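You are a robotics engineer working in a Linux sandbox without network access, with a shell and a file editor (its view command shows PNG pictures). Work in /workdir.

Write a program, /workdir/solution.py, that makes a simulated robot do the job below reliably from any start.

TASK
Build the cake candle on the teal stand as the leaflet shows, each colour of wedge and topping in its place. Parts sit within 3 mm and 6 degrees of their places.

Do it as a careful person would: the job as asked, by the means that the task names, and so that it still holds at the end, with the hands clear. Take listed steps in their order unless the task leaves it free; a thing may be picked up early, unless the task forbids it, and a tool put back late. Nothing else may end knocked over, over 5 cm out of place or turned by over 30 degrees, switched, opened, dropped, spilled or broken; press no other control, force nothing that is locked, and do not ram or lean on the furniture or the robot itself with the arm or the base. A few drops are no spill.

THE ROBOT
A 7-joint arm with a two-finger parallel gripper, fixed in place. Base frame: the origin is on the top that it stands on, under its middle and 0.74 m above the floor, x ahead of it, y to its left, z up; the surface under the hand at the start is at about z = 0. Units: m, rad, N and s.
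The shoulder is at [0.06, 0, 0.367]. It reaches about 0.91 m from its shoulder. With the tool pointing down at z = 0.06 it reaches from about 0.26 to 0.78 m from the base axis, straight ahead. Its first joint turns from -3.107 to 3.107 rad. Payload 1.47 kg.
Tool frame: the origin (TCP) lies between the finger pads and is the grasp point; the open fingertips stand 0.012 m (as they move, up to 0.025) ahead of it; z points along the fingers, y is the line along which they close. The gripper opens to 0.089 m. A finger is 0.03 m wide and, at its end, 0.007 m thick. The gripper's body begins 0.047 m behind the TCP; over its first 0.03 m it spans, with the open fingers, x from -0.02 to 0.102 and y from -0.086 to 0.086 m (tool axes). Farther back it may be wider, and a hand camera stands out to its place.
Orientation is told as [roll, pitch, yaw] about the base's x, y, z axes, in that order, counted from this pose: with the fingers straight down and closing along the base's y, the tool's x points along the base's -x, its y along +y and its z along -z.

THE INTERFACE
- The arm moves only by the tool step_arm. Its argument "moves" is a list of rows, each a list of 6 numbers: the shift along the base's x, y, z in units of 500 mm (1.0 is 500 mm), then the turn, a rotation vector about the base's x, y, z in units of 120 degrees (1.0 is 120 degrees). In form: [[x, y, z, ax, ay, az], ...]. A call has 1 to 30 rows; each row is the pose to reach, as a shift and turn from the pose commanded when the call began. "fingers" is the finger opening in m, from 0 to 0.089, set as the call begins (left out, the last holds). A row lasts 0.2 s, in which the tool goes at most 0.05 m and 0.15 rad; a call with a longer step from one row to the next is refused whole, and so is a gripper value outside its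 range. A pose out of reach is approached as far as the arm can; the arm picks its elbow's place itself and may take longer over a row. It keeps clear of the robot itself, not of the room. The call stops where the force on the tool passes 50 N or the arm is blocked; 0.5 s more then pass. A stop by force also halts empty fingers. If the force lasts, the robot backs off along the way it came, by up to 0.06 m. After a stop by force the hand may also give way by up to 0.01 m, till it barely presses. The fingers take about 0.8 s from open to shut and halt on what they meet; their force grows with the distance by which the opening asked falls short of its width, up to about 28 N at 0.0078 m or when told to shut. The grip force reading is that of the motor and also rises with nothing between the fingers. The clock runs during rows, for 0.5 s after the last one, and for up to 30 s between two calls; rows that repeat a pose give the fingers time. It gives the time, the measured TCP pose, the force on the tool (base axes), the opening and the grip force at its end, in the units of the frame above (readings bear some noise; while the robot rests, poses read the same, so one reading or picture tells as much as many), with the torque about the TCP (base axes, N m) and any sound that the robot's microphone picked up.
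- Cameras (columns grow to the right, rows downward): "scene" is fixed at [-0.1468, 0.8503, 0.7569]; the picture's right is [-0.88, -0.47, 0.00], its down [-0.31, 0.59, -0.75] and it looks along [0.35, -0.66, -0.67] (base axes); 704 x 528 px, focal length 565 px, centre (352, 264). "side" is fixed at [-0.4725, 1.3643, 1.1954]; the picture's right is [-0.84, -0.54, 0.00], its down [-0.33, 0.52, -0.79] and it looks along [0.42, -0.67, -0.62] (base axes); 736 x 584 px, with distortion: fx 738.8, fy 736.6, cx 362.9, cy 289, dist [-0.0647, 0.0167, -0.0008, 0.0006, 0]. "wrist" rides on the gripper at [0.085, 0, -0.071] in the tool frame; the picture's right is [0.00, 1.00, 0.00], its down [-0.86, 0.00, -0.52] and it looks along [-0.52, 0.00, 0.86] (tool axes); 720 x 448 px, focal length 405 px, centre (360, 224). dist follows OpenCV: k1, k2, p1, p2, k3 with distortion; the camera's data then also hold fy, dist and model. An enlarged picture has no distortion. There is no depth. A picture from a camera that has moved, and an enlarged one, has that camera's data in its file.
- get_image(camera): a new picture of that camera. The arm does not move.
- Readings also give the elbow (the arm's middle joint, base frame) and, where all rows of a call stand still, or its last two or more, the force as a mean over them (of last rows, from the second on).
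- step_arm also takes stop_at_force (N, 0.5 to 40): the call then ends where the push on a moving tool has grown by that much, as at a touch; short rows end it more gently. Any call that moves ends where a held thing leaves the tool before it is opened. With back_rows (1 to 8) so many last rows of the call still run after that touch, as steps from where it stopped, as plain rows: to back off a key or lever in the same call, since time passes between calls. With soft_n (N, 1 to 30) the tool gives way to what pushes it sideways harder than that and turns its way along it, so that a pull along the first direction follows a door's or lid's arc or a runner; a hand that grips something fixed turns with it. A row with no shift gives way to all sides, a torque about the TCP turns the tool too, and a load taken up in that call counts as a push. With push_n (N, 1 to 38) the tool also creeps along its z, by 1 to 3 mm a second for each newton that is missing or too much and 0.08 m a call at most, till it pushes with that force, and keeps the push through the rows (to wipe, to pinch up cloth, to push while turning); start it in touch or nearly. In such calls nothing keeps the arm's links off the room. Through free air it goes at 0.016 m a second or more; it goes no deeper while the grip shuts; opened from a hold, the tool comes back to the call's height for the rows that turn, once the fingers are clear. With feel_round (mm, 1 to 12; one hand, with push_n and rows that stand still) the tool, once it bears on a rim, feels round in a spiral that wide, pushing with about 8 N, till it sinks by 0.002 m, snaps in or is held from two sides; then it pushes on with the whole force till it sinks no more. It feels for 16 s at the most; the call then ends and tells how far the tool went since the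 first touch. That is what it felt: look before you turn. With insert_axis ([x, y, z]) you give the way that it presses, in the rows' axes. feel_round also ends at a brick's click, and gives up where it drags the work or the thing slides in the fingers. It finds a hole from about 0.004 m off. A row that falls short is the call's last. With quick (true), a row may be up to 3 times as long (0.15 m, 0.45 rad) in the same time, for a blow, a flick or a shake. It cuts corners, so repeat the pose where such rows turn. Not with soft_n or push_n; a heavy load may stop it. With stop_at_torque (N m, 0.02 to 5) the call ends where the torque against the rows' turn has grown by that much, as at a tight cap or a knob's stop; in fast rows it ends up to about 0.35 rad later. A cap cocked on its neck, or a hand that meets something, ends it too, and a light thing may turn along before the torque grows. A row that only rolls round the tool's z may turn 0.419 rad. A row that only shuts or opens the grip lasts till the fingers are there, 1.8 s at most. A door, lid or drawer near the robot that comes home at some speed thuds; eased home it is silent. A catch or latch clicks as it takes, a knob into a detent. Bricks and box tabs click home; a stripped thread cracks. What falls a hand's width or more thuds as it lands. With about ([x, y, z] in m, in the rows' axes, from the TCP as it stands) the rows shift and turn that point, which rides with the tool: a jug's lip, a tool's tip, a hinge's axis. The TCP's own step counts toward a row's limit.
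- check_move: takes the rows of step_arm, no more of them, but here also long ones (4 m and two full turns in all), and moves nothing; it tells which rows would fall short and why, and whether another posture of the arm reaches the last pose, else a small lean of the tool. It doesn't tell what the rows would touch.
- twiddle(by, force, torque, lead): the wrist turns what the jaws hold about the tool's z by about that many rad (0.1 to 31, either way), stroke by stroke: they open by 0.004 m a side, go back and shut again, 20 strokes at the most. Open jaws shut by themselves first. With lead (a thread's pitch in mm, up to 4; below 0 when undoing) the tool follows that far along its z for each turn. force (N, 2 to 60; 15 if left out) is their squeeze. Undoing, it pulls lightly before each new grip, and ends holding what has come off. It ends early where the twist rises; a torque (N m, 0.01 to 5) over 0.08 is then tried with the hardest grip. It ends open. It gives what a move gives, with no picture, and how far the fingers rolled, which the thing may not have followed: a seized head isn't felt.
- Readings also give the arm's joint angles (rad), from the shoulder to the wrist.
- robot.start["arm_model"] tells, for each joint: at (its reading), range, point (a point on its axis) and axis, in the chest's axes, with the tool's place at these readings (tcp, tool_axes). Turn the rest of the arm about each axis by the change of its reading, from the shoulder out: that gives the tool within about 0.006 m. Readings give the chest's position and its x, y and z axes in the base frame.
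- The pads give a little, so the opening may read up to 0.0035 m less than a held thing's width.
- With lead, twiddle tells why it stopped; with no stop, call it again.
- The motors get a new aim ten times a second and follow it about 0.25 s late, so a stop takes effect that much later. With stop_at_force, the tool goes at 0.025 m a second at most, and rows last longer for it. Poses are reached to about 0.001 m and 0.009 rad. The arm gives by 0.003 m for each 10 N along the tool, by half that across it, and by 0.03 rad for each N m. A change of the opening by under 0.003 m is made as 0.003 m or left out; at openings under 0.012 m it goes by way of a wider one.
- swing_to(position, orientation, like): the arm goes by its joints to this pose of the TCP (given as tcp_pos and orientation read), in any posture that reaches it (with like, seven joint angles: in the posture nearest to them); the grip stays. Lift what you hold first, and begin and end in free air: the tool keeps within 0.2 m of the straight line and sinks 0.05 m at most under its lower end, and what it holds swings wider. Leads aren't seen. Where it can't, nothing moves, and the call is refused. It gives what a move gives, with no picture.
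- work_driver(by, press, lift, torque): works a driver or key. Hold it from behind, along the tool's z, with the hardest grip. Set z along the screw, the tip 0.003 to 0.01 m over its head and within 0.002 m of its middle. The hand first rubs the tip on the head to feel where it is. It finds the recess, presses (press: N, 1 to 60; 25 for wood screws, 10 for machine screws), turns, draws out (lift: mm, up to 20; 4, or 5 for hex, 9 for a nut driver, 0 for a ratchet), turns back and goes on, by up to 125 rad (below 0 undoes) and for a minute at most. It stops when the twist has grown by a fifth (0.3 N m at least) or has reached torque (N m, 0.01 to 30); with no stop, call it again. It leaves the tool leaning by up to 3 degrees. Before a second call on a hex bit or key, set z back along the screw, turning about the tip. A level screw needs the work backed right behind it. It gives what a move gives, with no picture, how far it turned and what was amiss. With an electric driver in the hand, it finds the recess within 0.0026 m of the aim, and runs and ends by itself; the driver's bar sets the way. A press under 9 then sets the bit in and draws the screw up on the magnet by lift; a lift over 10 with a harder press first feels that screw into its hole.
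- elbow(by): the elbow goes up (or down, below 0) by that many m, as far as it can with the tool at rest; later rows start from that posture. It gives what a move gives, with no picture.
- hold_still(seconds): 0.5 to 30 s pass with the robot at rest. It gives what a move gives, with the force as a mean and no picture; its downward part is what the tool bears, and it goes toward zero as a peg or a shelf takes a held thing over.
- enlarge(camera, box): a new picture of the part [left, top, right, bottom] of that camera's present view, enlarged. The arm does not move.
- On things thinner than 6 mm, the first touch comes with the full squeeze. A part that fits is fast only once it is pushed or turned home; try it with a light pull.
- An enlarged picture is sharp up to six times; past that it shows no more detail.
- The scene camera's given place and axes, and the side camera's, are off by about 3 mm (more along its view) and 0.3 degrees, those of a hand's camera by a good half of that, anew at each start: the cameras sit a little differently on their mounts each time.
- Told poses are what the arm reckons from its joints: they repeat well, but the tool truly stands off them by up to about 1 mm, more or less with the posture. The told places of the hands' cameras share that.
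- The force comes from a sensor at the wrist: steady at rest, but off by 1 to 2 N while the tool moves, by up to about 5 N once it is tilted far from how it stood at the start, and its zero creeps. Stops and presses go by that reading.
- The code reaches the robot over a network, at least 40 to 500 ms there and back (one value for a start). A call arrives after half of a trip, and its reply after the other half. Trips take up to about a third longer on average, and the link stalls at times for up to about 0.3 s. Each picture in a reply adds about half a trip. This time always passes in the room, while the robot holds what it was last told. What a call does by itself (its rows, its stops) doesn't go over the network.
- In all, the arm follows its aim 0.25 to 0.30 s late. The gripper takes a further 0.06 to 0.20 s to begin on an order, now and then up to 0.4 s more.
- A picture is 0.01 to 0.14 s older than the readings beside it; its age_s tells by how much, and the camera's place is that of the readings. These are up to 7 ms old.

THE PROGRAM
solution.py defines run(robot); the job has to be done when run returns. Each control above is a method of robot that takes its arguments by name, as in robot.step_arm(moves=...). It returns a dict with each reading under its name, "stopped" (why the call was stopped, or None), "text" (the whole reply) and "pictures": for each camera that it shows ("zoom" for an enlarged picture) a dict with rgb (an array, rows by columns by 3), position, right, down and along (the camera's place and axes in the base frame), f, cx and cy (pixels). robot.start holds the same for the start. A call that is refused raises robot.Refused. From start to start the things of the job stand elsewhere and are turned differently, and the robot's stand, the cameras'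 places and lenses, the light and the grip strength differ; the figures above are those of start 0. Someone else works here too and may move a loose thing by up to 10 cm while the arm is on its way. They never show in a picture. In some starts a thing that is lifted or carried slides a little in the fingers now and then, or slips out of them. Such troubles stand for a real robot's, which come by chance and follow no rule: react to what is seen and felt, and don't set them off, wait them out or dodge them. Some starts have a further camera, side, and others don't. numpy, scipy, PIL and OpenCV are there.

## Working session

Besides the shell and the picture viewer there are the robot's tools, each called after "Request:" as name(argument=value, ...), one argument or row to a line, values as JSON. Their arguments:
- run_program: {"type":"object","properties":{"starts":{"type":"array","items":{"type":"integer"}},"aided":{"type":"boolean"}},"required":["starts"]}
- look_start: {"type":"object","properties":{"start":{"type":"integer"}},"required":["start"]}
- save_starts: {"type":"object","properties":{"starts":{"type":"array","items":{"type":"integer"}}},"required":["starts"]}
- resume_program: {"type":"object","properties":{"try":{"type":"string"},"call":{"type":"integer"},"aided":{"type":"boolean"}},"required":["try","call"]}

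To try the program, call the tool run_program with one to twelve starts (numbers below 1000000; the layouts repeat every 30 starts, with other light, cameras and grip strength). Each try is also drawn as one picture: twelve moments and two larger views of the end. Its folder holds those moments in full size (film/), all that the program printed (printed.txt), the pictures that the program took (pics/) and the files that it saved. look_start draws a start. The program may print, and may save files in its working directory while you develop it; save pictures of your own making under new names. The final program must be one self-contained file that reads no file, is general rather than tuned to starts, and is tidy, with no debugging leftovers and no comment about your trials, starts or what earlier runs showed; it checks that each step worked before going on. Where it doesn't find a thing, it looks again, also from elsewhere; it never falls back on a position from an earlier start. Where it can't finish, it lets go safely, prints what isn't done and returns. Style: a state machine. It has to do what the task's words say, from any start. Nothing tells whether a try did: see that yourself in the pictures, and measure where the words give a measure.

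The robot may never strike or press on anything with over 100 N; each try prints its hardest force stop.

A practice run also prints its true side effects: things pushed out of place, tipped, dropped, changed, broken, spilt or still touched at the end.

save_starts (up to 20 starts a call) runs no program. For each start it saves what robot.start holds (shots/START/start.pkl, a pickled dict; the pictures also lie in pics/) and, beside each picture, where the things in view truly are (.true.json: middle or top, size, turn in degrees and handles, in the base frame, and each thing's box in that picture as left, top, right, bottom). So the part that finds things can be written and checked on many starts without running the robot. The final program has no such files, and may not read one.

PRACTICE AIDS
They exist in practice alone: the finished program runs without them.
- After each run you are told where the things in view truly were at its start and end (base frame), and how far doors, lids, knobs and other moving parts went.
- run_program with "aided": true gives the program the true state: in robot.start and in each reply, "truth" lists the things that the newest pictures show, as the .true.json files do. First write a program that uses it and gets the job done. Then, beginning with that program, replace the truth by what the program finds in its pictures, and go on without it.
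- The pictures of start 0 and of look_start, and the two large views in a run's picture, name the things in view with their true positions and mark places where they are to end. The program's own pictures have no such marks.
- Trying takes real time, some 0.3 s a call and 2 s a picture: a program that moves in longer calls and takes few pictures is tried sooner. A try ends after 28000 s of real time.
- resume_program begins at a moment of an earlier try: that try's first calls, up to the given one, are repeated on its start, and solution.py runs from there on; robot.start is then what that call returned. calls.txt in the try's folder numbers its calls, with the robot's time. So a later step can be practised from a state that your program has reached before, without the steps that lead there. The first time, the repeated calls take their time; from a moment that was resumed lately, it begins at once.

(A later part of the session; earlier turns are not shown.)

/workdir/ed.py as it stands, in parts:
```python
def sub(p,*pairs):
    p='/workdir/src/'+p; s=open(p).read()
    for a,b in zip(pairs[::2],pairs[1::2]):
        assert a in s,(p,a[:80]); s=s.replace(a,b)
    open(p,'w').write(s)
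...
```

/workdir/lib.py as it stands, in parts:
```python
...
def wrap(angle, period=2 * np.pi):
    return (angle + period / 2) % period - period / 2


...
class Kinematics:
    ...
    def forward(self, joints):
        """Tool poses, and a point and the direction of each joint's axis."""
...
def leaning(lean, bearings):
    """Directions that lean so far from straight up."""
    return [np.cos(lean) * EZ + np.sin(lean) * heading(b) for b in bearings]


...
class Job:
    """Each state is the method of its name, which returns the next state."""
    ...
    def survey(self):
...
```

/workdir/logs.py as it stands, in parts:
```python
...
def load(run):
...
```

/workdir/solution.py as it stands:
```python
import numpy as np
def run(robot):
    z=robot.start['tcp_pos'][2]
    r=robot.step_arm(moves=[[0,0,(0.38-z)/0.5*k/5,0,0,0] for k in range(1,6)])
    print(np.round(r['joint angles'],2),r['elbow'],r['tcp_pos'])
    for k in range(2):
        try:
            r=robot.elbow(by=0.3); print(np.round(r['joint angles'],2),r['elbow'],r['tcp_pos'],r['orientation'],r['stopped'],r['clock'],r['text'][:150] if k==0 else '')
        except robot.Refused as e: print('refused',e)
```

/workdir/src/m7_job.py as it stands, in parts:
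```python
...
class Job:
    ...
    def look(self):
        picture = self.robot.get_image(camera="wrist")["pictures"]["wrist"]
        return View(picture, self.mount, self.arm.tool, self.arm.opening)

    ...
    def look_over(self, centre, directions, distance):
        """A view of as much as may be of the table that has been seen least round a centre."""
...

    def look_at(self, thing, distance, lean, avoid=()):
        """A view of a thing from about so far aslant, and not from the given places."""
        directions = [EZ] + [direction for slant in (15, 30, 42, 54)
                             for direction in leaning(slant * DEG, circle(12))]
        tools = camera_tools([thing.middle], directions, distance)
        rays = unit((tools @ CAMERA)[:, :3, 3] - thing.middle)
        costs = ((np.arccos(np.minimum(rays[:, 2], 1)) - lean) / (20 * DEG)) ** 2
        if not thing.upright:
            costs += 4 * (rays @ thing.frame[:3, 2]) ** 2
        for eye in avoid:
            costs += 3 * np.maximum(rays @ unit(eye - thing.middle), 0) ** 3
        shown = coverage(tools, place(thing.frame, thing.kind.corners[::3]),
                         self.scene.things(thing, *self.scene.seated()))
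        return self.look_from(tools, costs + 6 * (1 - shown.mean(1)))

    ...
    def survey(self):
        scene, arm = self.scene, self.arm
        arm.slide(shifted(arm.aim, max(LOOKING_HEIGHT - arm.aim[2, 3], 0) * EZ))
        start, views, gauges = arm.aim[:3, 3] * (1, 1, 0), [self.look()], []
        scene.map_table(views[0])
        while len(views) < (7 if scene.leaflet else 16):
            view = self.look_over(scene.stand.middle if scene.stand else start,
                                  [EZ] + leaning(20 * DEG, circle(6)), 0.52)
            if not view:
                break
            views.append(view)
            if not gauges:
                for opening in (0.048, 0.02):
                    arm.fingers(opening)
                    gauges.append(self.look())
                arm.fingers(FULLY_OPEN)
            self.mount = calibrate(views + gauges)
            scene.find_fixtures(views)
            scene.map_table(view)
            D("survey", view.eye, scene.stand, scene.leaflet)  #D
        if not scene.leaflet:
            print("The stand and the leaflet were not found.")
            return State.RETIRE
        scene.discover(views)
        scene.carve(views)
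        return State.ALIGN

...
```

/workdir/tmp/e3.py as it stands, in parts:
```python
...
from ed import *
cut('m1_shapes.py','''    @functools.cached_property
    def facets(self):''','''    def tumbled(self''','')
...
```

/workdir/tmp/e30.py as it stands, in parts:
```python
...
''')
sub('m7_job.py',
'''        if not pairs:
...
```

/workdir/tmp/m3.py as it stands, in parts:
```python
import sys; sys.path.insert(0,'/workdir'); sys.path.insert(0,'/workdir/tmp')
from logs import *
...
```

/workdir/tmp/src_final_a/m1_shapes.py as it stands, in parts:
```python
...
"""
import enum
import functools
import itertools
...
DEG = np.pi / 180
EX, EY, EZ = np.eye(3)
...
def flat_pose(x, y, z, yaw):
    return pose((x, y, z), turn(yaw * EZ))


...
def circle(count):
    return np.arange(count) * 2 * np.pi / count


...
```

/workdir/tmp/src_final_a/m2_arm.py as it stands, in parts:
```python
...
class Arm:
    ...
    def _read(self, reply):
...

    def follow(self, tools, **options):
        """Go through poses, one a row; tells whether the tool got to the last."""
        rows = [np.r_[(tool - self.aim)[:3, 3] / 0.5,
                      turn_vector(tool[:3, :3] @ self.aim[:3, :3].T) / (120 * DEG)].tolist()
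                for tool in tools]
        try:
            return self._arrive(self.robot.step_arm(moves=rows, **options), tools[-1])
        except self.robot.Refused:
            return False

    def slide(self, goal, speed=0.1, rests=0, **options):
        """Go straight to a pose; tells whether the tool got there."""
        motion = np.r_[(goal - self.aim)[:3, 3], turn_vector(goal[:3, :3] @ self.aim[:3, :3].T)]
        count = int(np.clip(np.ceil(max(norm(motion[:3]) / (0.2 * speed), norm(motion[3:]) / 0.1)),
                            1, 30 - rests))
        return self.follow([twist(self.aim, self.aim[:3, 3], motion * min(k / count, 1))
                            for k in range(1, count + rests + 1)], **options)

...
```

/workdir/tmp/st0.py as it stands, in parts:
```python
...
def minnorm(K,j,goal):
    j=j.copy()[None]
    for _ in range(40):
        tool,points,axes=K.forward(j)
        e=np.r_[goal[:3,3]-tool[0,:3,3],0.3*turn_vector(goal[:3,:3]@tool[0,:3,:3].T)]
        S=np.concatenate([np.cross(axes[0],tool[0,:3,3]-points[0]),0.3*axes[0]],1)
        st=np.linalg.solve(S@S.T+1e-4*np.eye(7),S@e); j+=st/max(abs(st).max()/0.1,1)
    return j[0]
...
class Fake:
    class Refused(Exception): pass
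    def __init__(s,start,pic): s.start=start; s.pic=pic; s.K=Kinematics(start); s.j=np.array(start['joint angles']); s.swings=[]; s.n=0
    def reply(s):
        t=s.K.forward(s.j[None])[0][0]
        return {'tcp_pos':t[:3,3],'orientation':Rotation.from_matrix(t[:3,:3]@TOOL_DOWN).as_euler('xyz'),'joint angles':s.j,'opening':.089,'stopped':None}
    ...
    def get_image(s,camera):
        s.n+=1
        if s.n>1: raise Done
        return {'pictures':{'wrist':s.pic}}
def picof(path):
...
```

Request:
run_program(
  starts=[428,429,0,400],
  aided=true,
)

```text
start 428: the program ran to its end; ended at 5 s after 3 calls; force stops 0; side effects: none; picture: runs/029_start428/film.png
truly, at the start (base frame, m): pink wax cake wedge middle [0.732, 0.128, 0.024], turned -90.0 degrees; wax strawberry middle [0.528, -0.068, 0.018], turned -118.0 degrees; brown wax cake wedge middle [0.258, 0.077, 0.024], turned -85.0 degrees; wax cream swirl middle [0.576, -0.001, 0.017], turned 27.0 degrees; yellow wax cake wedge middle [0.486, 0.108, 0.024], turned 26.0 degrees; wax blueberry middle [0.198, -0.039, 0.013], turned -163.0 degrees; pink wax cake wedge middle [0.158, -0.292, 0.024], turned 56.0 degrees; wax strawberry middle [0.316, -0.174, 0.018], turned -114.0 degrees; brown wax cake wedge middle [0.318, 0.209, 0.024], turned 103.0 degrees; wax cream swirl middle [0.331, -0.373, 0.017], turned 143.0 degrees; yellow wax cake wedge middle [0.183, -0.207, 0.024], turned -129.0 degrees; wax blueberry middle [0.274, -0.052, 0.013], turned 23.0 degrees; cream centre candle middle [0.564, 0.159, 0.045], turned -156.0 degrees; purple wax flower middle [0.232, -0.13, 0.007], turned -36.0 degrees; teal cake stand middle [0.389, 0.007, 0.018], turned -135.0 degrees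; leaflet middle [0.639, -0.17, 0.133], turned -132.0 degrees
truly, at the end (base frame, m): pink wax cake wedge middle [0.732, 0.128, 0.024], turned -90.0 degrees; wax strawberry middle [0.528, -0.068, 0.018], turned -118.0 degrees; brown wax cake wedge middle [0.258, 0.077, 0.024], turned -85.0 degrees; wax cream swirl middle [0.576, -0.001, 0.017], turned 27.0 degrees; yellow wax cake wedge middle [0.486, 0.108, 0.024], turned 26.0 degrees; wax blueberry middle [0.198, -0.039, 0.013], turned -163.0 degrees; pink wax cake wedge middle [0.158, -0.292, 0.024], turned 56.0 degrees; wax strawberry middle [0.316, -0.174, 0.018], turned -114.0 degrees; brown wax cake wedge middle [0.318, 0.209, 0.024], turned 103.0 degrees; wax cream swirl middle [0.331, -0.373, 0.017], turned 143.0 degrees; yellow wax cake wedge middle [0.183, -0.207, 0.024], turned -129.0 degrees; wax blueberry middle [0.274, -0.052, 0.013], turned 23.0 degrees; cream centre candle middle [0.564, 0.159, 0.045], turned -156.0 degrees; purple wax flower middle [0.232, -0.13, 0.007], turned -36.0 degrees; leaflet middle [0.639, -0.17, 0.133], turned -132.0 degrees; teal cake stand middle [0.389, 0.007, 0.018], turned -135.0 degrees
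[ 1.44  1.   -2.06  2.08  0.84  1.65  2.32] [0.1371, 0.2241, 0.5471] [0.4614, -0.0393, 0.3809]
[ 2.64  0.27 -2.78  2.15  0.1   1.25  2.96] [0.042, 0.0309, 0.6629] [0.4613, -0.0389, 0.3799] [0.0, 0.0, 0.0] None 3.8 clock: 3.8
tcp_pos: [0.4613, -0.0389, 0.3799]
orientation: [0.0, 0.0, 0.0]
wrist_force: [-0.2, -0.4, 0.2]
ft_torque: [0.04, -0.02, 0.0]
opening: 0.088
[ 2.64  0.27 -2.78  2.15  0.1   1.25  2.96] [0.042, 0.0309, 0.6629] [0.4614, -0.0386, 0.38] [0.0, 0.0, 0.0] None 4.9

start 429: the program ran to its end; ended at 5 s after 3 calls; force stops 0; side effects: none; picture: runs/029_start429/film.png
truly, at the start (base frame, m): pink wax cake wedge middle [0.635, 0.083, 0.024], turned 46.0 degrees; wax strawberry middle [0.192, 0.008, 0.018], turned -35.0 degrees; brown wax cake wedge middle [0.308, 0.016, 0.024], turned 93.0 degrees; wax cream swirl middle [0.381, -0.11, 0.017], turned 120.0 degrees; yellow wax cake wedge middle [0.502, 0.269, 0.024], turned 158.0 degrees; wax blueberry middle [0.216, -0.217, 0.013], turned -156.0 degrees; pink wax cake wedge middle [0.449, -0.33, 0.024], turned 53.0 degrees; wax strawberry middle [0.263, -0.339, 0.018], turned -12.0 degrees; brown wax cake wedge middle [0.683, 0.188, 0.024], turned -101.0 degrees; wax cream swirl middle [0.405, -0.04, 0.017], turned 148.0 degrees; yellow wax cake wedge middle [0.381, 0.208, 0.024], turned -21.0 degrees; wax blueberry middle [0.338, -0.125, 0.013], turned -141.0 degrees; cream centre candle middle [0.609, 0.345, 0.045], turned 78.0 degrees; purple wax flower middle [0.276, 0.13, 0.007], turned 105.0 degrees; leaflet middle [0.685, -0.118, 0.133], turned -135.0 degrees; topping rack middle [0.417, -0.163, 0.009], turned -135.0 degrees
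truly, at the end (base frame, m): pink wax cake wedge middle [0.635, 0.083, 0.024], turned 46.0 degrees; wax strawberry middle [0.192, 0.008, 0.018], turned -35.0 degrees; brown wax cake wedge middle [0.308, 0.016, 0.024], turned 93.0 degrees; wax cream swirl middle [0.381, -0.11, 0.017], turned 120.0 degrees; yellow wax cake wedge middle [0.502, 0.269, 0.024], turned 158.0 degrees; wax blueberry middle [0.216, -0.217, 0.013], turned -156.0 degrees; pink wax cake wedge middle [0.449, -0.33, 0.024], turned 53.0 degrees; wax strawberry middle [0.263, -0.339, 0.018], turned -12.0 degrees; brown wax cake wedge middle [0.683, 0.188, 0.024], turned -101.0 degrees; wax cream swirl middle [0.405, -0.04, 0.017], turned 148.0 degrees; yellow wax cake wedge middle [0.381, 0.208, 0.024], turned -21.0 degrees; wax blueberry middle [0.338, -0.125, 0.013], turned -141.0 degrees; cream centre candle middle [0.609, 0.345, 0.045], turned 78.0 degrees; purple wax flower middle [0.276, 0.13, 0.007], turned 105.0 degrees; leaflet middle [0.685, -0.118, 0.133], turned -135.0 degrees; topping rack middle [0.417, -0.163, 0.009], turned -135.0 degrees
[ 1.05  0.74 -1.78  1.85  0.72  1.51  2.28] [0.199, 0.1401, 0.59] [0.5131, -0.1463, 0.3802]
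[ 1.23  0.22 -1.65  1.89  0.23  1.28  2.65] [0.1289, 0.0379, 0.6539] [0.5133, -0.1458, 0.3797] [0.0, 0.0, 0.002] None 3.4 clock: 3.4
tcp_pos: [0.5133, -0.1458, 0.3797]
orientation: [0.0, 0.0, 0.002]
wrist_force: [-0.4, -0.4, 0.1]
ft_torque: [0.04, -0.04, 0.01]
opening: 0.
[ 1.3   0.07 -1.65  1.89  0.07  1.25  2.77] [0.1148, 0.001, 0.6601] [0.5139, -0.1463, 0.3801] [0.0, 0.0, 0.002] None 4.8

start 0: the program ran to its end; ended at 5 s after 3 calls; force stops 0; side effects: none; picture: runs/029_start0/film.png
truly, at the start (base frame, m): pink wax cake wedge middle [0.205, 0.555, 0.024], turned -121.0 degrees; wax strawberry middle [0.353, -0.01, 0.018], turned 162.0 degrees; brown wax cake wedge middle [0.356, 0.331, 0.024], turned -162.0 degrees; wax cream swirl middle [0.327, 0.406, 0.017], turned -137.0 degrees; yellow wax cake wedge middle [0.241, 0.337, 0.024], turned 123.0 degrees; wax blueberry middle [0.401, 0.255, 0.013], turned 154.0 degrees; pink wax cake wedge middle [0.558, -0.169, 0.024], turned -116.0 degrees; wax strawberry middle [0.435, 0.364, 0.018], turned 62.0 degrees; brown wax cake wedge middle [0.118, 0.262, 0.024], turned 116.0 degrees; wax cream swirl middle [0.236, -0.132, 0.017], turned -75.0 degrees; yellow wax cake wedge middle [0.33, -0.187, 0.024], turned -56.0 degrees; wax blueberry middle [0.267, 0.048, 0.013], turned -40.0 degrees; cream centre candle middle [0.34, 0.501, 0.045], turned 116.0 degrees; purple wax flower middle [0.187, -0.038, 0.007], turned -158.0 degrees; topping rack middle [0.41, -0.02, 0.009], turned -90.0 degrees; leaflet middle [0.574, 0.18, 0.133], turned -90.0 degrees
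truly, at the end (base frame, m): pink wax cake wedge middle [0.205, 0.555, 0.024], turned -121.0 degrees; wax strawberry middle [0.353, -0.01, 0.018], turned 162.0 degrees; brown wax cake wedge middle [0.356, 0.331, 0.024], turned -162.0 degrees; wax cream swirl middle [0.327, 0.406, 0.017], turned -137.0 degrees; yellow wax cake wedge middle [0.241, 0.337, 0.024], turned 123.0 degrees; wax blueberry middle [0.401, 0.255, 0.013], turned 154.0 degrees; pink wax cake wedge middle [0.558, -0.169, 0.024], turned -116.0 degrees; wax strawberry middle [0.435, 0.364, 0.018], turned 62.0 degrees; brown wax cake wedge middle [0.118, 0.262, 0.024], turned 116.0 degrees; wax cream swirl middle [0.236, -0.132, 0.017], turned -75.0 degrees; yellow wax cake wedge middle [0.33, -0.187, 0.024], turned -56.0 degrees; wax blueberry middle [0.267, 0.048, 0.013], turned -40.0 degrees; cream centre candle middle [0.34, 0.501, 0.045], turned 116.0 degrees; purple wax flower middle [0.187, -0.038, 0.007], turned -158.0 degrees; topping rack middle [0.41, -0.02, 0.009], turned -90.0 degrees; leaflet middle [0.574, 0.18, 0.133], turned -90.0 degrees
[-1.74 -0.9   1.09  2.09  0.76  1.57  2.28] [0.1431, 0.2021, 0.569] [0.4554, -0.0812, 0.3803]
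[-0.68 -0.27  0.43  2.14  0.12  1.25  2.83] [0.048, 0.0381, 0.662] [0.4563, -0.0817, 0.3801] [0.0, 0.0, 0.0] None 3.7 clock: 3.7
tcp_pos: [0.4563, -0.0817, 0.3801]
orientation: [0.0, 0.0, 0.0]
wrist_force: [0.1, 0.3, -0.6]
ft_torque: [-0.05, 0.01, 0.01]
opening: 0.088
[-0.69 -0.28  0.43  2.14  0.12  1.25  2.83] [0.048, 0.0381, 0.662] [0.4562, -0.0815, 0.3804] [0.0, -0.002, 0.0] None 4.8

start 400: the program ran to its end; ended at 4 s after 3 calls; force stops 0; side effects: none; picture: runs/029_start400/film.png
truly, at the start (base frame, m): pink wax cake wedge middle [0.688, 0.369, 0.024], turned 35.0 degrees; wax strawberry middle [0.58, -0.002, 0.018], turned 87.0 degrees; brown wax cake wedge middle [0.347, -0.033, 0.024], turned -137.0 degrees; wax cream swirl middle [0.504, 0.23, 0.017], turned 132.0 degrees; yellow wax cake wedge middle [0.771, 0.093, 0.024], turned 144.0 degrees; wax blueberry middle [0.348, -0.119, 0.013], turned 170.0 degrees; pink wax cake wedge middle [0.327, 0.205, 0.024], turned -56.0 degrees; wax strawberry middle [0.4, -0.343, 0.018], turned 94.0 degrees; brown wax cake wedge middle [0.438, 0.292, 0.024], turned -28.0 degrees; wax cream swirl middle [0.281, -0.212, 0.017], turned 51.0 degrees; yellow wax cake wedge middle [0.243, -0.093, 0.024], turned 24.0 degrees; wax blueberry middle [0.363, -0.103, 0.009], turned 12.0 degrees; cream centre candle middle [0.569, 0.235, 0.045], turned 49.0 degrees; purple wax flower middle [0.234, -0.253, 0.007], turned 76.0 degrees; teal cake stand middle [0.46, 0.078, 0.018], turned -135.0 degrees; leaflet middle [0.61, -0.185, 0.133], turned -136.0 degrees
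truly, at the end (base frame, m): pink wax cake wedge middle [0.688, 0.369, 0.024], turned 35.0 degrees; wax strawberry middle [0.58, -0.002, 0.018], turned 87.0 degrees; brown wax cake wedge middle [0.347, -0.033, 0.024], turned -137.0 degrees; wax cream swirl middle [0.504, 0.23, 0.017], turned 132.0 degrees; yellow wax cake wedge middle [0.771, 0.093, 0.024], turned 144.0 degrees; wax blueberry middle [0.348, -0.119, 0.013], turned 170.0 degrees; pink wax cake wedge middle [0.327, 0.205, 0.024], turned -56.0 degrees; wax strawberry middle [0.4, -0.343, 0.018], turned 94.0 degrees; brown wax cake wedge middle [0.438, 0.292, 0.024], turned -28.0 degrees; wax cream swirl middle [0.281, -0.212, 0.017], turned 51.0 degrees; yellow wax cake wedge middle [0.243, -0.093, 0.024], turned 24.0 degrees; wax blueberry middle [0.363, -0.103, 0.009], turned 12.0 degrees; cream centre candle middle [0.569, 0.235, 0.045], turned 49.0 degrees; purple wax flower middle [0.234, -0.253, 0.007], turned 76.0 degrees; teal cake stand middle [0.46, 0.078, 0.018], turned -135.0 degrees; leaflet middle [0.61, -0.185, 0.133], turned -136.0 degrees
[-1.18  0.57  1.73  1.86 -0.57  1.41 -2.45] [0.166, -0.12, 0.618] [0.5212, 0.118, 0.381]
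[-1.3   0.2   1.66  1.89 -0.22  1.27 -2.72] [0.125, -0.0389, 0.6549] [0.5209, 0.1181, 0.3804] [0.0, 0.0, 0.0] None 3.0 clock: 3.0
tcp_pos: [0.5209, 0.1181, 0.3804]
orientation: [0.0, 0.0, 0.0]
wrist_force: [-0.2, 0.2, 0.0]
ft_torque: [-0.03, -0.03, -0.01]
opening: 0.08
[-1.5   0.04  1.77  1.9  -0.04  1.25 -2.85] [0.1111, 0.0019, 0.66] [0.5208, 0.1186, 0.3803] [0.0, -0.002, 0.0] None 4.2
```

```bash
cd /workdir && cp tmp/final_b.py solution.py && df -h . | tail -1
```

```text
cp: cannot stat 'tmp/final_b.py': No such file or directory
```

```bash
cd /workdir && cat > tmp/e32.py <<'E'
import sys; sys.path.insert(0,'/workdir')
from ed import sub
sub('m2_arm.py',
'''    def follow(self, tools''',
'''    def raise_elbow(self):
        """Bring the elbow up from the side, with the tool at rest."""
        with contextlib.suppress(self.robot.Refused):
            self._read(self.robot.elbow(by=0.3))

    def follow(self, tools''')
sub('m1_shapes.py','import enum\n','import contextlib\nimport enum\n')
sub('m7_job.py',
'''    def look_at(self, thing''',
'''    def look_round(self):
        """A view after a turn of the hand where it is, for when it has nowhere to go."""
        arm = self.arm
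        arm.slide(arm.aim @ flat_pose(0, 0, 0, np.copysign(70 * DEG, -arm.joints[6])))
        return self.look()

    def look_at(self, thing''',
'''        start, views, gauges =''','''        arm.raise_elbow()
        start, views, gauges =''',
'''            view = self.look_over(scene.stand.middle if scene.stand else start,
                                  [EZ] + leaning(20 * DEG, circle(6)), 0.52)
            if not view:
                break
''',
'''            view = self.look_over(scene.stand.middle if scene.stand else start,
                                  [EZ] + leaning(20 * DEG, circle(6)), 0.52) or self.look_round()
''')
E
python3 tmp/e32.py && ./build.sh final && df -h . | tail -1
```

```text
/dev/vda        252G   13G   69G  16% /
```

Request:
save_starts(
  starts=[9000,9003,9004,9005,9007,9008,9009,9010,9011,9014,9018,9019,9020,9021,9023,9024,9027,9029,9030,9033],
)

```text
shots/9000: start.pkl, pics/000_scene.true.json, pics/000_wrist.true.json, pics/000_side.true.json
shots/9003: start.pkl, pics/000_scene.true.json, pics/000_wrist.true.json, pics/000_side.true.json
shots/9004: start.pkl, pics/000_scene.true.json, pics/000_wrist.true.json, pics/000_side.true.json
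shots/9005: start.pkl, pics/000_scene.true.json, pics/000_wrist.true.json, pics/000_side.true.json
shots/9007: start.pkl, pics/000_scene.true.json, pics/000_wrist.true.json, pics/000_side.true.json
shots/9008: start.pkl, pics/000_scene.true.json, pics/000_wrist.true.json, pics/000_side.true.json
shots/9009: start.pkl, pics/000_scene.true.json, pics/000_wrist.true.json, pics/000_side.true.json
shots/9010: start.pkl, pics/000_scene.true.json, pics/000_wrist.true.json, pics/000_side.true.json
shots/9011: start.pkl, pics/000_scene.true.json, pics/000_wrist.true.json, pics/000_side.true.json
shots/9014: start.pkl, pics/000_scene.true.json, pics/000_wrist.true.json, pics/000_side.true.json
shots/9018: start.pkl, pics/000_scene.true.json, pics/000_wrist.true.json, pics/000_side.true.json
shots/9019: start.pkl, pics/000_scene.true.json, pics/000_wrist.true.json, pics/000_side.true.json
shots/9020: start.pkl, pics/000_scene.true.json, pics/000_wrist.true.json, pics/000_side.true.json
shots/9021: start.pkl, pics/000_scene.true.json, pics/000_wrist.true.json, pics/000_side.true.json
shots/9023: start.pkl, pics/000_scene.true.json, pics/000_wrist.true.json, pics/000_side.true.json
shots/9024: start.pkl, pics/000_scene.true.json, pics/000_wrist.true.json, pics/000_side.true.json
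shots/9027: start.pkl, pics/000_scene.true.json, pics/000_wrist.true.json, pics/000_side.true.json
shots/9029: start.pkl, pics/000_scene.true.json, pics/000_wrist.true.json, pics/000_side.true.json
shots/9030: start.pkl, pics/000_scene.true.json, pics/000_wrist.true.json, pics/000_side.true.json
shots/9033: start.pkl, pics/000_scene.true.json, pics/000_wrist.true.json, pics/000_side.true.json
```

Request:
save_starts(
  starts=[9034,9035,9037,9038,9039,9040,9041,9044,9048,9049,9050,9051,9053,9054,9057,9059,9060,9063,9064,9065],
)

```text
shots/9034: start.pkl, pics/000_scene.true.json, pics/000_wrist.true.json, pics/000_side.true.json
shots/9035: start.pkl, pics/000_scene.true.json, pics/000_wrist.true.json, pics/000_side.true.json
shots/9037: start.pkl, pics/000_scene.true.json, pics/000_wrist.true.json, pics/000_side.true.json
shots/9038: start.pkl, pics/000_scene.true.json, pics/000_wrist.true.json, pics/000_side.true.json
shots/9039: start.pkl, pics/000_scene.true.json, pics/000_wrist.true.json, pics/000_side.true.json
shots/9040: start.pkl, pics/000_scene.true.json, pics/000_wrist.true.json, pics/000_side.true.json
shots/9041: start.pkl, pics/000_scene.true.json, pics/000_wrist.true.json, pics/000_side.true.json
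shots/9044: start.pkl, pics/000_scene.true.json, pics/000_wrist.true.json, pics/000_side.true.json
shots/9048: start.pkl, pics/000_scene.true.json, pics/000_wrist.true.json, pics/000_side.true.json
shots/9049: start.pkl, pics/000_scene.true.json, pics/000_wrist.true.json, pics/000_side.true.json
shots/9050: start.pkl, pics/000_scene.true.json, pics/000_wrist.true.json, pics/000_side.true.json
shots/9051: start.pkl, pics/000_scene.true.json, pics/000_wrist.true.json, pics/000_side.true.json
shots/9053: start.pkl, pics/000_scene.true.json, pics/000_wrist.true.json, pics/000_side.true.json
shots/9054: start.pkl, pics/000_scene.true.json, pics/000_wrist.true.json, pics/000_side.true.json
shots/9057: start.pkl, pics/000_scene.true.json, pics/000_wrist.true.json, pics/000_side.true.json
shots/9059: start.pkl, pics/000_scene.true.json, pics/000_wrist.true.json, pics/000_side.true.json
shots/9060: start.pkl, pics/000_scene.true.json, pics/000_wrist.true.json, pics/000_side.true.json
shots/9063: start.pkl, pics/000_scene.true.json, pics/000_wrist.true.json, pics/000_side.true.json
shots/9064: start.pkl, pics/000_scene.true.json, pics/000_wrist.true.json, pics/000_side.true.json
shots/9065: start.pkl, pics/000_scene.true.json, pics/000_wrist.true.json, pics/000_side.true.json
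```

Request:
save_starts(
  starts=[9067,9068,9069,9070,9071,9074,9078,9079,9080,9081,9083,9084,9087,9089,9001,9002,9006,9012,9013,9015],
)

```text
shots/9067: start.pkl, pics/000_scene.true.json, pics/000_wrist.true.json, pics/000_side.true.json
shots/9068: start.pkl, pics/000_scene.true.json, pics/000_wrist.true.json, pics/000_side.true.json
shots/9069: start.pkl, pics/000_scene.true.json, pics/000_wrist.true.json, pics/000_side.true.json
shots/9070: start.pkl, pics/000_scene.true.json, pics/000_wrist.true.json, pics/000_side.true.json
shots/9071: start.pkl, pics/000_scene.true.json, pics/000_wrist.true.json, pics/000_side.true.json
shots/9074: start.pkl, pics/000_scene.true.json, pics/000_wrist.true.json, pics/000_side.true.json
shots/9078: start.pkl, pics/000_scene.true.json, pics/000_wrist.true.json, pics/000_side.true.json
shots/9079: start.pkl, pics/000_scene.true.json, pics/000_wrist.true.json, pics/000_side.true.json
shots/9080: start.pkl, pics/000_scene.true.json, pics/000_wrist.true.json, pics/000_side.true.json
shots/9081: start.pkl, pics/000_scene.true.json, pics/000_wrist.true.json, pics/000_side.true.json
shots/9083: start.pkl, pics/000_scene.true.json, pics/000_wrist.true.json, pics/000_side.true.json
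shots/9084: start.pkl, pics/000_scene.true.json, pics/000_wrist.true.json, pics/000_side.true.json
shots/9087: start.pkl, pics/000_scene.true.json, pics/000_wrist.true.json, pics/000_side.true.json
shots/9089: start.pkl, pics/000_scene.true.json, pics/000_wrist.true.json, pics/000_side.true.json
shots/9001: start.pkl, pics/000_scene.true.json, pics/000_wrist.true.json, pics/000_side.true.json
shots/9002: start.pkl, pics/000_scene.true.json, pics/000_wrist.true.json, pics/000_side.true.json
shots/9006: start.pkl, pics/000_scene.true.json, pics/000_wrist.true.json, pics/000_side.true.json
shots/9012: start.pkl, pics/000_scene.true.json, pics/000_wrist.true.json, pics/000_side.true.json
shots/9013: start.pkl, pics/000_scene.true.json, pics/000_wrist.true.json, pics/000_side.true.json
shots/9015: start.pkl, pics/000_scene.true.json, pics/000_wrist.true.json, pics/000_side.true.json
```

```bash
cd /workdir && cat > tmp/st1.py <<'E'
import sys,glob; sys.path.insert(0,'/workdir/tmp')
from st0 import *
lib.D=lambda *a:None
class F2(Fake):
    def elbow(s,by):
        K=s.K; goal=K.forward(s.j[None])[0][0]
        for _ in range(200):
            tool,points,axes=K.forward(s.j[None])
            S=np.concatenate([np.cross(axes[0],tool[0,:3,3]-points[0]),0.3*axes[0]],1)
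            n=np.linalg.svd(S.T)[2][-1]
            dz=np.cross(axes[0,:3],points[0,3]-points[0,:3])[:,2]@n[:3]
            if abs(s.j[1])<0.25 or abs(dz)<0.01: break
            j=minnorm(K,s.j+0.03*np.sign(dz)*n,goal)
            if np.any(j<K.limits[:,0]+.1) or np.any(j>K.limits[:,1]-.1): break
            s.j=j
        s.after=s.j.copy(); return s.reply()
out=[]
for f in sorted(glob.glob('shots/*/start.pkl'))[int(sys.argv[1])::2]:
    start=pickle.load(open(f,'rb')); j0=np.array(start['joint angles']); res=[]
    for flip in (0,1):
        j=j0.copy()
        if flip:
            j[0]=wrap(j[0]+np.pi); j[1]*=-1; j[2]=wrap(j[2]+np.pi)
            if abs(j0[2])<0.5: continue
        st=dict(start); st['joint angles']=j
        fk=F2(st,start['pictures']['wrist']); job=Job(fk)
        try: job.survey()
        except Done: pass
        res.append('%s%s legs%d'%('ok' if fk.swings else 'ROUND',np.round(fk.after[:3],1).tolist(),len(fk.swings)))
    if abs(j0[2])>0.5 or any('ROUND' in r for r in res): print(f.split('/')[1],np.round(j0[:3],1).tolist(),*res,flush=True)
E
export OMP_NUM_THREADS=1; (python3 tmp/st1.py 0 & python3 tmp/st1.py 1; wait)
```

```text
11 [-1.8, -0.9, 1.2] ok[-0.9, -0.3, 0.5] legs1 ok[2.3, 0.3, -2.6] legs4
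0 [-1.7, -0.9, 1.2] ok[-0.8, -0.3, 0.5] legs1 ok[2.3, 0.3, -2.6] legs3
20 [-1.8, -0.9, 1.2] ok[-0.8, -0.3, 0.5] legs2 ok[2.3, 0.3, -2.6] legs4
26 [1.1, -0.5, -0.6] ok[0.7, -0.5, -0.2] legs1 ok[-2.4, 0.5, 2.9] legs4
428 [1.4, 1.0, -2.0] ok[2.5, 0.3, -2.6] legs4 ok[-0.7, -0.3, 0.5] legs2
429 [1.0, 0.8, -1.6] ok[1.2, 0.2, -1.6] legs3 ok[-1.9, -0.2, 1.5] legs2
8 [-1.1, -0.2, 0.6] ok[-1.1, -0.3, 0.6] legs1 ok[2.1, 0.3, -2.5] legs4
7 [-1.9, -0.9, 1.2] ok[-0.9, -0.3, 0.5] legs1 ok[2.2, 0.3, -2.6] legs4
9002 [1.6, -0.6, -1.1] ok[0.8, -0.3, -0.5] legs1 ok[-2.3, 0.3, 2.7] legs4
9003 [-1.8, -0.9, 1.2] ok[-0.9, -0.3, 0.5] legs1 ok[2.3, 0.3, -2.6] legs4
9004 [1.5, 1.1, -2.0] ok[2.4, 0.3, -2.5] legs4 ok[-0.8, -0.3, 0.7] legs1
9007 [1.0, 0.8, -1.6] ok[1.2, 0.2, -1.7] legs3 ok[-1.9, -0.2, 1.5] legs3
9009 [1.5, -0.6, -1.2] ok[0.8, -0.3, -0.5] legs1 ok[-2.4, 0.3, 2.6] legs4
9008 [-1.8, -1.0, 1.3] ok[-0.8, -0.3, 0.5] legs2 ok[2.3, 0.3, -2.6] legs4
9011 [-1.8, -0.9, 1.2] ok[-0.9, -0.3, 0.5] legs1 ok[2.3, 0.3, -2.6] legs4
9010 [-1.8, -1.0, 1.3] ok[-0.8, -0.3, 0.5] legs2 ok[2.3, 0.3, -2.6] legs5
9019 [-1.7, -0.9, 1.3] ok[-0.7, -0.3, 0.5] legs2 ok[2.4, 0.3, -2.6] legs4
9012 [-1.8, -0.9, 1.2] ok[-0.9, -0.3, 0.5] legs1 ok[2.3, 0.3, -2.6] legs4
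9024 [1.3, -0.5, -0.8] ok[0.7, -0.4, -0.3] legs1 ok[-2.4, 0.4, 2.8] legs4
9029 [1.3, -0.5, -0.8] ok[0.8, -0.4, -0.3] legs1 ROUND[-2.4, 0.4, 2.8] legs0
9023 [1.0, 0.8, -1.6] ok[1.3, 0.2, -1.7] legs3 ok[-1.9, -0.2, 1.5] legs2
9033 [-1.4, 0.6, 1.7] ok[-1.7, 0.2, 1.8] legs3 ok[1.5, -0.2, -1.3] legs2
9034 [-1.9, -0.9, 1.3] ok[-0.9, -0.3, 0.5] legs1 ok[2.2, 0.3, -2.6] legs4
9044 [1.6, -0.6, -1.1] ok[0.9, -0.3, -0.5] legs2 ok[-2.2, 0.3, 2.6] legs5
9037 [-1.7, 1.0, 2.0] ROUND[-2.5, 0.4, 2.5] legs0 ok[0.7, -0.4, -0.6] legs1
9039 [1.1, -0.2, -0.5] ok[1.1, -0.3, -0.5] legs1 ok[-2.1, 0.3, 2.6] legs4
9054 [1.4, -0.8, -1.1] ok[0.5, -0.4, -0.3] legs1 ROUND[-2.7, 0.4, 2.8] legs0
9041 [1.3, -0.9, -1.0] ok[0.6, -0.4, -0.6] legs1 ok[-2.5, 0.4, 2.6] legs4
9065 [1.5, -0.6, -1.3] ok[0.7, -0.3, -0.5] legs2 ROUND[-2.5, 0.3, 2.6] legs0
9050 [1.6, -0.5, -1.2] ok[0.9, -0.3, -0.5] legs1 ok[-2.2, 0.3, 2.6] legs4
9053 [1.3, -0.5, -0.7] ok[0.8, -0.4, -0.3] legs1 ROUND[-2.4, 0.4, 2.9] legs0
9068 [1.3, -0.6, -0.9] ok[0.6, -0.4, -0.3] legs1 ROUND[-2.6, 0.4, 2.9] legs0
9081 [1.5, -0.6, -1.2] ok[0.7, -0.3, -0.5] legs2 ok[-2.4, 0.3, 2.6] legs4
9089 [1.5, 1.1, -1.9] ok[2.5, 0.3, -2.6] legs4 ok[-0.7, -0.3, 0.5] legs2
9069 [-1.8, -0.9, 1.1] ok[-0.8, -0.3, 0.5] legs1 ok[2.3, 0.3, -2.6] legs3
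9071 [1.0, 0.8, -1.6] ok[1.2, 0.2, -1.6] legs3 ok[-1.9, -0.2, 1.5] legs2
9083 [-1.8, -0.9, 1.2] ok[-0.9, -0.3, 0.5] legs1 ok[2.2, 0.3, -2.6] legs4
```

```bash
cd /workdir && ls && wc -l src/* && cat src/m2_arm.py
```

```text
__pycache__
base0.py
bias.py
build.sh
cakefv.py
colstat.py
colstat2.py
data.py
dev.py
diffstat.py
ed.py
endcheck.py
endstat.py
exp1.py
exp2.py
exp3.py
findtest.py
fingercal.py
geo.py
handview.py
heldfit.py
heldfv.py
heldstat.py
heldview.py
lab.py
layouts.py
leaf.py
lib.py
logs.py
look1.py
lying.py
mkexp.py
mont.py
ov.py
pics
plan.py
plantest.py
plotlay.py
racktest.py
rd.py
replay.py
rim.py
runs
score.py
shots
solution.py
src
st.py
start0
stripes.py
synth.py
t18.py
t18b.py
tmp
topeps.py
topeval.py
topeval2.py
topexp.py
toplab.py
tops.py
topview.py
tr.py
truth.py
v2.py
    26 src/dev_drop.py
    53 src/dev_wrap.py
   422 src/m1_shapes.py
   172 src/m2_arm.py
   340 src/m3_view.py
   449 src/m4_find.py
   389 src/m5_plan.py
   419 src/m6_scene.py
   468 src/m7_job.py
  2738 total


# ---------------------------------------------------------------- the arm

TOOL_DOWN = np.diag([-1.0, 1.0, -1.0])
FULLY_OPEN = 0.089
CAMERA = pose((0.085, 0, -0.071), turn(-31.1 * DEG * EY) @ turn(90 * DEG * EZ))


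def fingertip(opening):
    """How far the fingertips stand ahead of the TCP."""
    return np.sqrt(0.0547 ** 2 - ((opening - 0.017) / 2) ** 2) - 0.0292


def finger_kind(side):
    """One finger's rubber, plate and backing, from the middle of its tip's inner edge."""
    pieces = []
    for half, end, corner, faces in ((13.9, -1.6, 1.5, (0.1, 2.1)), (15.7, -0.6, 3, (2.1, 7.3)),
                                     (8.5, -9.3, 3.5, (5, 13.7))):
        arc = [(half - corner * (1 - np.cos(a)), end - corner * (1 - np.sin(a)))
               for a in np.linspace(0, 90 * DEG, 4)] + [(half, -40)]
        pieces.append(np.array([(way * x, side * y, z) for x, z in arc for way in (1, -1)
                                for y in faces]) * MM)
    return Kind("finger", "finger", "black", pieces, pieces)


FINGERS = {side: finger_kind(side) for side in (1, -1)}


def fingers_at(tool, opening):
    return [Thing(kind, tool @ pose((0, side * opening / 2, fingertip(opening))))
            for side, kind in FINGERS.items()]


def links_at(tool, opening):
    """The knuckles and links behind the fingers, as the hand's camera sees them."""
    heel = np.array([0, opening / 2, fingertip(opening)])
    corners = np.vstack([heel + box((-11, 13), (5, 22), (-27, -48)),
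                         box((-11, 13), (0, 12), (-40, -65)) + (42 * MM + 0.36 * opening) * EY])
    return [Thing(Kind("link", "finger", "black", [corners * (1, side, 1)], []), tool)
            for side in (1, -1)]


class Kinematics:
    """Forward and inverse kinematics for many postures at once."""

    def __init__(self, start):
        model = start["arm_model"]
        chest = pose(start["chest position"], np.array(start["chest axes"]).T)
        self.at = np.array(model["at"])
        self.limits = np.array(model["range"])
        self.points = place(chest, model["point"])
        self.axes = unit(np.array(model["axis"]) @ chest[:3, :3].T)
        self.tool = chest @ pose(model["tcp"], np.array(model["tool_axes"]).T)
        self.shoulder = self.points[1]

    def forward(self, joints):
        """Tool poses, and a point and the direction of each joint's axis."""
        count = len(joints)
        link = np.tile(np.eye(4), (count, 1, 1))
        points, axes = np.empty((2, count, 7, 3))
        for j in range(7):
            points[:, j] = place(link, self.points[j])
            axes[:, j] = link[:, :3, :3] @ self.axes[j]
            spin = turn((joints[:, j, None] - self.at[j]) * self.axes[j])
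            link[:, :3, :3] = link[:, :3, :3] @ spin
            link[:, :3, 3] = points[:, j] - link[:, :3, :3] @ self.points[j]
        return link @ self.tool, points, axes

    def solve(self, goals, seeds=None):
        """Elbow-up postures for tool poses, and which of them reach their pose."""
        if seeds is None:
            joints = np.tile([0, 0.6, 0, 1.9, 0, 0.7, 0], (len(goals), 1))
            joints[:, 0] = bearing(place(goals, (0, 0, -0.25)) - self.shoulder)
            rest = np.swapaxes(self.forward(joints)[0][:, :3, :3], 1, 2) @ goals[:, :3, :3]
            joints[:, 6] = np.arctan2(rest[:, 1, 0] - rest[:, 0, 1], rest[:, 0, 0] + rest[:, 1, 1])
        else:
            joints = np.array(seeds)
        low, high = self.limits[:6].T + [[0.1], [-0.1]]
        low[3] = 0.45
        upright = np.array([0, 0, 1, 0, 0.15, 0, 0])
        for pull in [3e-3] * 6 + [3e-4] * 6 + [1e-5] * 4:
            tool, points, axes = self.forward(joints)
            error = np.hstack([goals[:, :3, 3] - tool[:, :3, 3], 0.3 * turn_vector(
                goals[:, :3, :3] @ np.swapaxes(tool[:, :3, :3], 1, 2))])
            slopes = np.concatenate([np.cross(axes, tool[:, None, :3, 3] - points), 0.3 * axes], 2)
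            normal = slopes @ np.swapaxes(slopes, 1, 2) + np.diag(pull * (upright + 0.3))
            push = slopes @ error[..., None] - (pull * upright * joints)[..., None]
            step = np.linalg.solve(normal, push)[..., 0]
            joints += step / np.maximum(np.abs(step).max(1, keepdims=True) / 0.5, 1)
            joints[:, :6] = np.clip(joints[:, :6], low, high)
        if seeds is None:
            joints[:, 6] = wrap(joints[:, 6])
        good = (norm(error) < 1.5 * MM) & (np.abs(joints[:, 6]) < self.limits[6, 1] - 0.15)
        return joints, good & (joints[:, 5] > -1.2) & (joints[:, 5] < 2.4)


class Arm:
    """Moves the robot and keeps its latest readings."""

    def __init__(self, robot):
        self.robot = robot
        self.kinematics = Kinematics(robot.start)
        self._read(robot.start)
        self.aim = self.tool.copy()

    def _read(self, reply):
        rotation = Rotation.from_euler("xyz", reply["orientation"]).as_matrix() @ TOOL_DOWN
        self.tool = pose(reply["tcp_pos"], rotation)
        self.joints = np.array(reply["joint angles"])
        self.opening = reply["opening"]
        self.stopped = reply["stopped"]
        self.bumped = "force" in (self.stopped or "") or "block" in (self.stopped or "")
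        self.emptied = "left the tool" in (self.stopped or "")

    def _arrive(self, reply, goal):
        self._read(reply)
        arrived = not self.stopped and norm(self.tool[:3, 3] - goal[:3, 3]) < 4 * MM
        self.aim = goal.copy() if arrived else self.tool.copy()
        return arrived

    def swing(self, goal, joints, splits=3):
        """Go by the joints to a pose, in shorter legs where a long one is refused; tells
        whether the tool got there."""
        angles = Rotation.from_matrix(goal[:3, :3] @ TOOL_DOWN).as_euler("xyz")
        try:
            reply = self.robot.swing_to(position=goal[:3, 3].tolist(),
                                        orientation=angles.tolist(), like=joints.tolist())
        except self.robot.Refused:
            D("split", splits, self.joints, joints)  #D
            if not splits or np.abs(joints - self.joints).max() < 0.25:
                return self.slide(goal)
            halfway = (self.joints + joints) / 2
            return (self.swing(self.kinematics.forward(halfway[None])[0][0], halfway, splits - 1)
                    and self.swing(goal, joints, splits - 1))
        return self._arrive(reply, goal)

    def raise_elbow(self):
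        """Bring the elbow up from the side, with the tool at rest."""
        with contextlib.suppress(self.robot.Refused):
            self._read(self.robot.elbow(by=0.3))

    def follow(self, tools, **options):
        """Go through poses, one a row; tells whether the tool got to the last."""
        rows = [np.r_[(tool - self.aim)[:3, 3] / 0.5,
                      turn_vector(tool[:3, :3] @ self.aim[:3, :3].T) / (120 * DEG)].tolist()
                for tool in tools]
        try:
            return self._arrive(self.robot.step_arm(moves=rows, **options), tools[-1])
        except self.robot.Refused:
            return False

    def slide(self, goal, speed=0.1, rests=0, **options):
        """Go straight to a pose; tells whether the tool got there."""
        motion = np.r_[(goal - self.aim)[:3, 3], turn_vector(goal[:3, :3] @ self.aim[:3, :3].T)]
        count = int(np.clip(np.ceil(max(norm(motion[:3]) / (0.2 * speed), norm(motion[3:]) / 0.1)),
                            1, 30 - rests))
        return self.follow([twist(self.aim, self.aim[:3, 3], motion * min(k / count, 1))
                            for k in range(1, count + rests + 1)], **options)

    def lower(self, goal, way, touch, beyond=0.0):
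        """Come slowly down a way to a pose, or a little beyond, till the tool meets something;
        tells how far short of the pose it ended."""
        back = unit(way)
        halt = shifted(goal, 12 * MM * back)
        if self.slide(halt, 0.02, stop_at_force=touch):
            offset = halt @ np.linalg.inv(self.tool)
            self.slide(offset @ shifted(goal, -beyond * back), 0.006, stop_at_force=touch)
        return (self.tool - goal)[:3, 3] @ back

    def fingers(self, opening):
        return self.slide(self.aim, rests=2, fingers=float(np.clip(opening, 0, FULLY_OPEN)))
```

```bash
cd /workdir && cat tmp/st0.py tmp/st1.py build.sh
```

```text
import sys,json; sys.path.insert(0,'/workdir')
import pickle,cv2,numpy as np
import lib
from lib import *
lib.D=lambda *a: print('   D',*map(lib._fmt,a))
def minnorm(K,j,goal):
    j=j.copy()[None]
    for _ in range(40):
        tool,points,axes=K.forward(j)
        e=np.r_[goal[:3,3]-tool[0,:3,3],0.3*turn_vector(goal[:3,:3]@tool[0,:3,:3].T)]
        S=np.concatenate([np.cross(axes[0],tool[0,:3,3]-points[0]),0.3*axes[0]],1)
        st=np.linalg.solve(S@S.T+1e-4*np.eye(7),S@e); j+=st/max(abs(st).max()/0.1,1)
    return j[0]
class Done(Exception): pass
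class Fake:
    class Refused(Exception): pass
    def __init__(s,start,pic): s.start=start; s.pic=pic; s.K=Kinematics(start); s.j=np.array(start['joint angles']); s.swings=[]; s.n=0
    def reply(s):
        t=s.K.forward(s.j[None])[0][0]
        return {'tcp_pos':t[:3,3],'orientation':Rotation.from_matrix(t[:3,:3]@TOOL_DOWN).as_euler('xyz'),'joint angles':s.j,'opening':.089,'stopped':None}
    def step_arm(s,moves,**k):
        t=s.K.forward(s.j[None])[0][0]; m=np.array(moves[-1]); s.j=minnorm(s.K,s.j,pose(t[:3,3]+m[:3]*.5,turn(m[3:]*120*DEG)@t[:3,:3])); return s.reply()
    def swing_to(s,position,orientation,like):
        s.j=minnorm(s.K,np.array(like),pose(position,Rotation.from_euler('xyz',orientation).as_matrix()@TOOL_DOWN)); s.swings.append(s.j); return s.reply()
    def get_image(s,camera):
        s.n+=1
        if s.n>1: raise Done
        return {'pictures':{'wrist':s.pic}}
def picof(path):
    d=json.load(open(path+'.json')); return d,cv2.imread(path+'.png')[...,::-1]
if __name__=='__main__':
  for s in (428,429):
    start=pickle.load(open(f'shots/{s}/start.pkl','rb'))
    pic=dict(start['pictures']['wrist']); pic['rgb']=cv2.imread(f'runs/027_start{s}/pics/002_wrist.png')[...,::-1]; pic['position']=np.array(pic['position'])+[0,0,0.38-start['tcp_pos'][2]]
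    f=Fake(start,pic); j=Job(f)
    try: j.survey()
    except Done: print('ok',np.round(f.swings,1))
    print(s,np.round(f.j,2)); ob=j.obstacles(); J=f.j[None]
    print('room',ob.posture_room(J,.089,None),ob.hand_room(f.K.forward(J)[0],.089),ob.arm_room(J)); print(np.round(f.K.forward(J)[1][0],2))
    print([len(w) for w in ob.retreats(f.j,.089,None)])
import sys,glob; sys.path.insert(0,'/workdir/tmp')
from st0 import *
lib.D=lambda *a:None
class F2(Fake):
    def elbow(s,by):
        K=s.K; goal=K.forward(s.j[None])[0][0]
        for _ in range(200):
            tool,points,axes=K.forward(s.j[None])
            S=np.concatenate([np.cross(axes[0],tool[0,:3,3]-points[0]),0.3*axes[0]],1)
            n=np.linalg.svd(S.T)[2][-1]
            dz=np.cross(axes[0,:3],points[0,3]-points[0,:3])[:,2]@n[:3]
            if abs(s.j[1])<0.25 or abs(dz)<0.01: break
            j=minnorm(K,s.j+0.03*np.sign(dz)*n,goal)
            if np.any(j<K.limits[:,0]+.1) or np.any(j>K.limits[:,1]-.1): break
            s.j=j
        s.after=s.j.copy(); return s.reply()
out=[]
for f in sorted(glob.glob('shots/*/start.pkl'))[int(sys.argv[1])::2]:
    start=pickle.load(open(f,'rb')); j0=np.array(start['joint angles']); res=[]
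    for flip in (0,1):
        j=j0.copy()
        if flip:
            j[0]=wrap(j[0]+np.pi); j[1]*=-1; j[2]=wrap(j[2]+np.pi)
            if abs(j0[2])<0.5: continue
        st=dict(start); st['joint angles']=j
        fk=F2(st,start['pictures']['wrist']); job=Job(fk)
        try: job.survey()
        except Done: pass
        res.append('%s%s legs%d'%('ok' if fk.swings else 'ROUND',np.round(fk.after[:3],1).tolist(),len(fk.swings)))
    if abs(j0[2])>0.5 or any('ROUND' in r for r in res): print(f.split('/')[1],np.round(j0[:3],1).tolist(),*res,flush=True)
#!/bin/bash
# build.sh: lib.py + dev solution.py ; build.sh final: clean solution.py ; build.sh drop: dev + drop practice
cd /workdir; cat src/m[0-9]*.py src/dev_wrap.py > lib.py
if [ "$1" = final ]; then cat src/m[0-9]*.py | grep -v '#D$' > solution.py; elif [ "$1" = drop ]; then cat lib.py src/dev_drop.py > solution.py; else cp lib.py solution.py; fi
python3 -m py_compile solution.py
```

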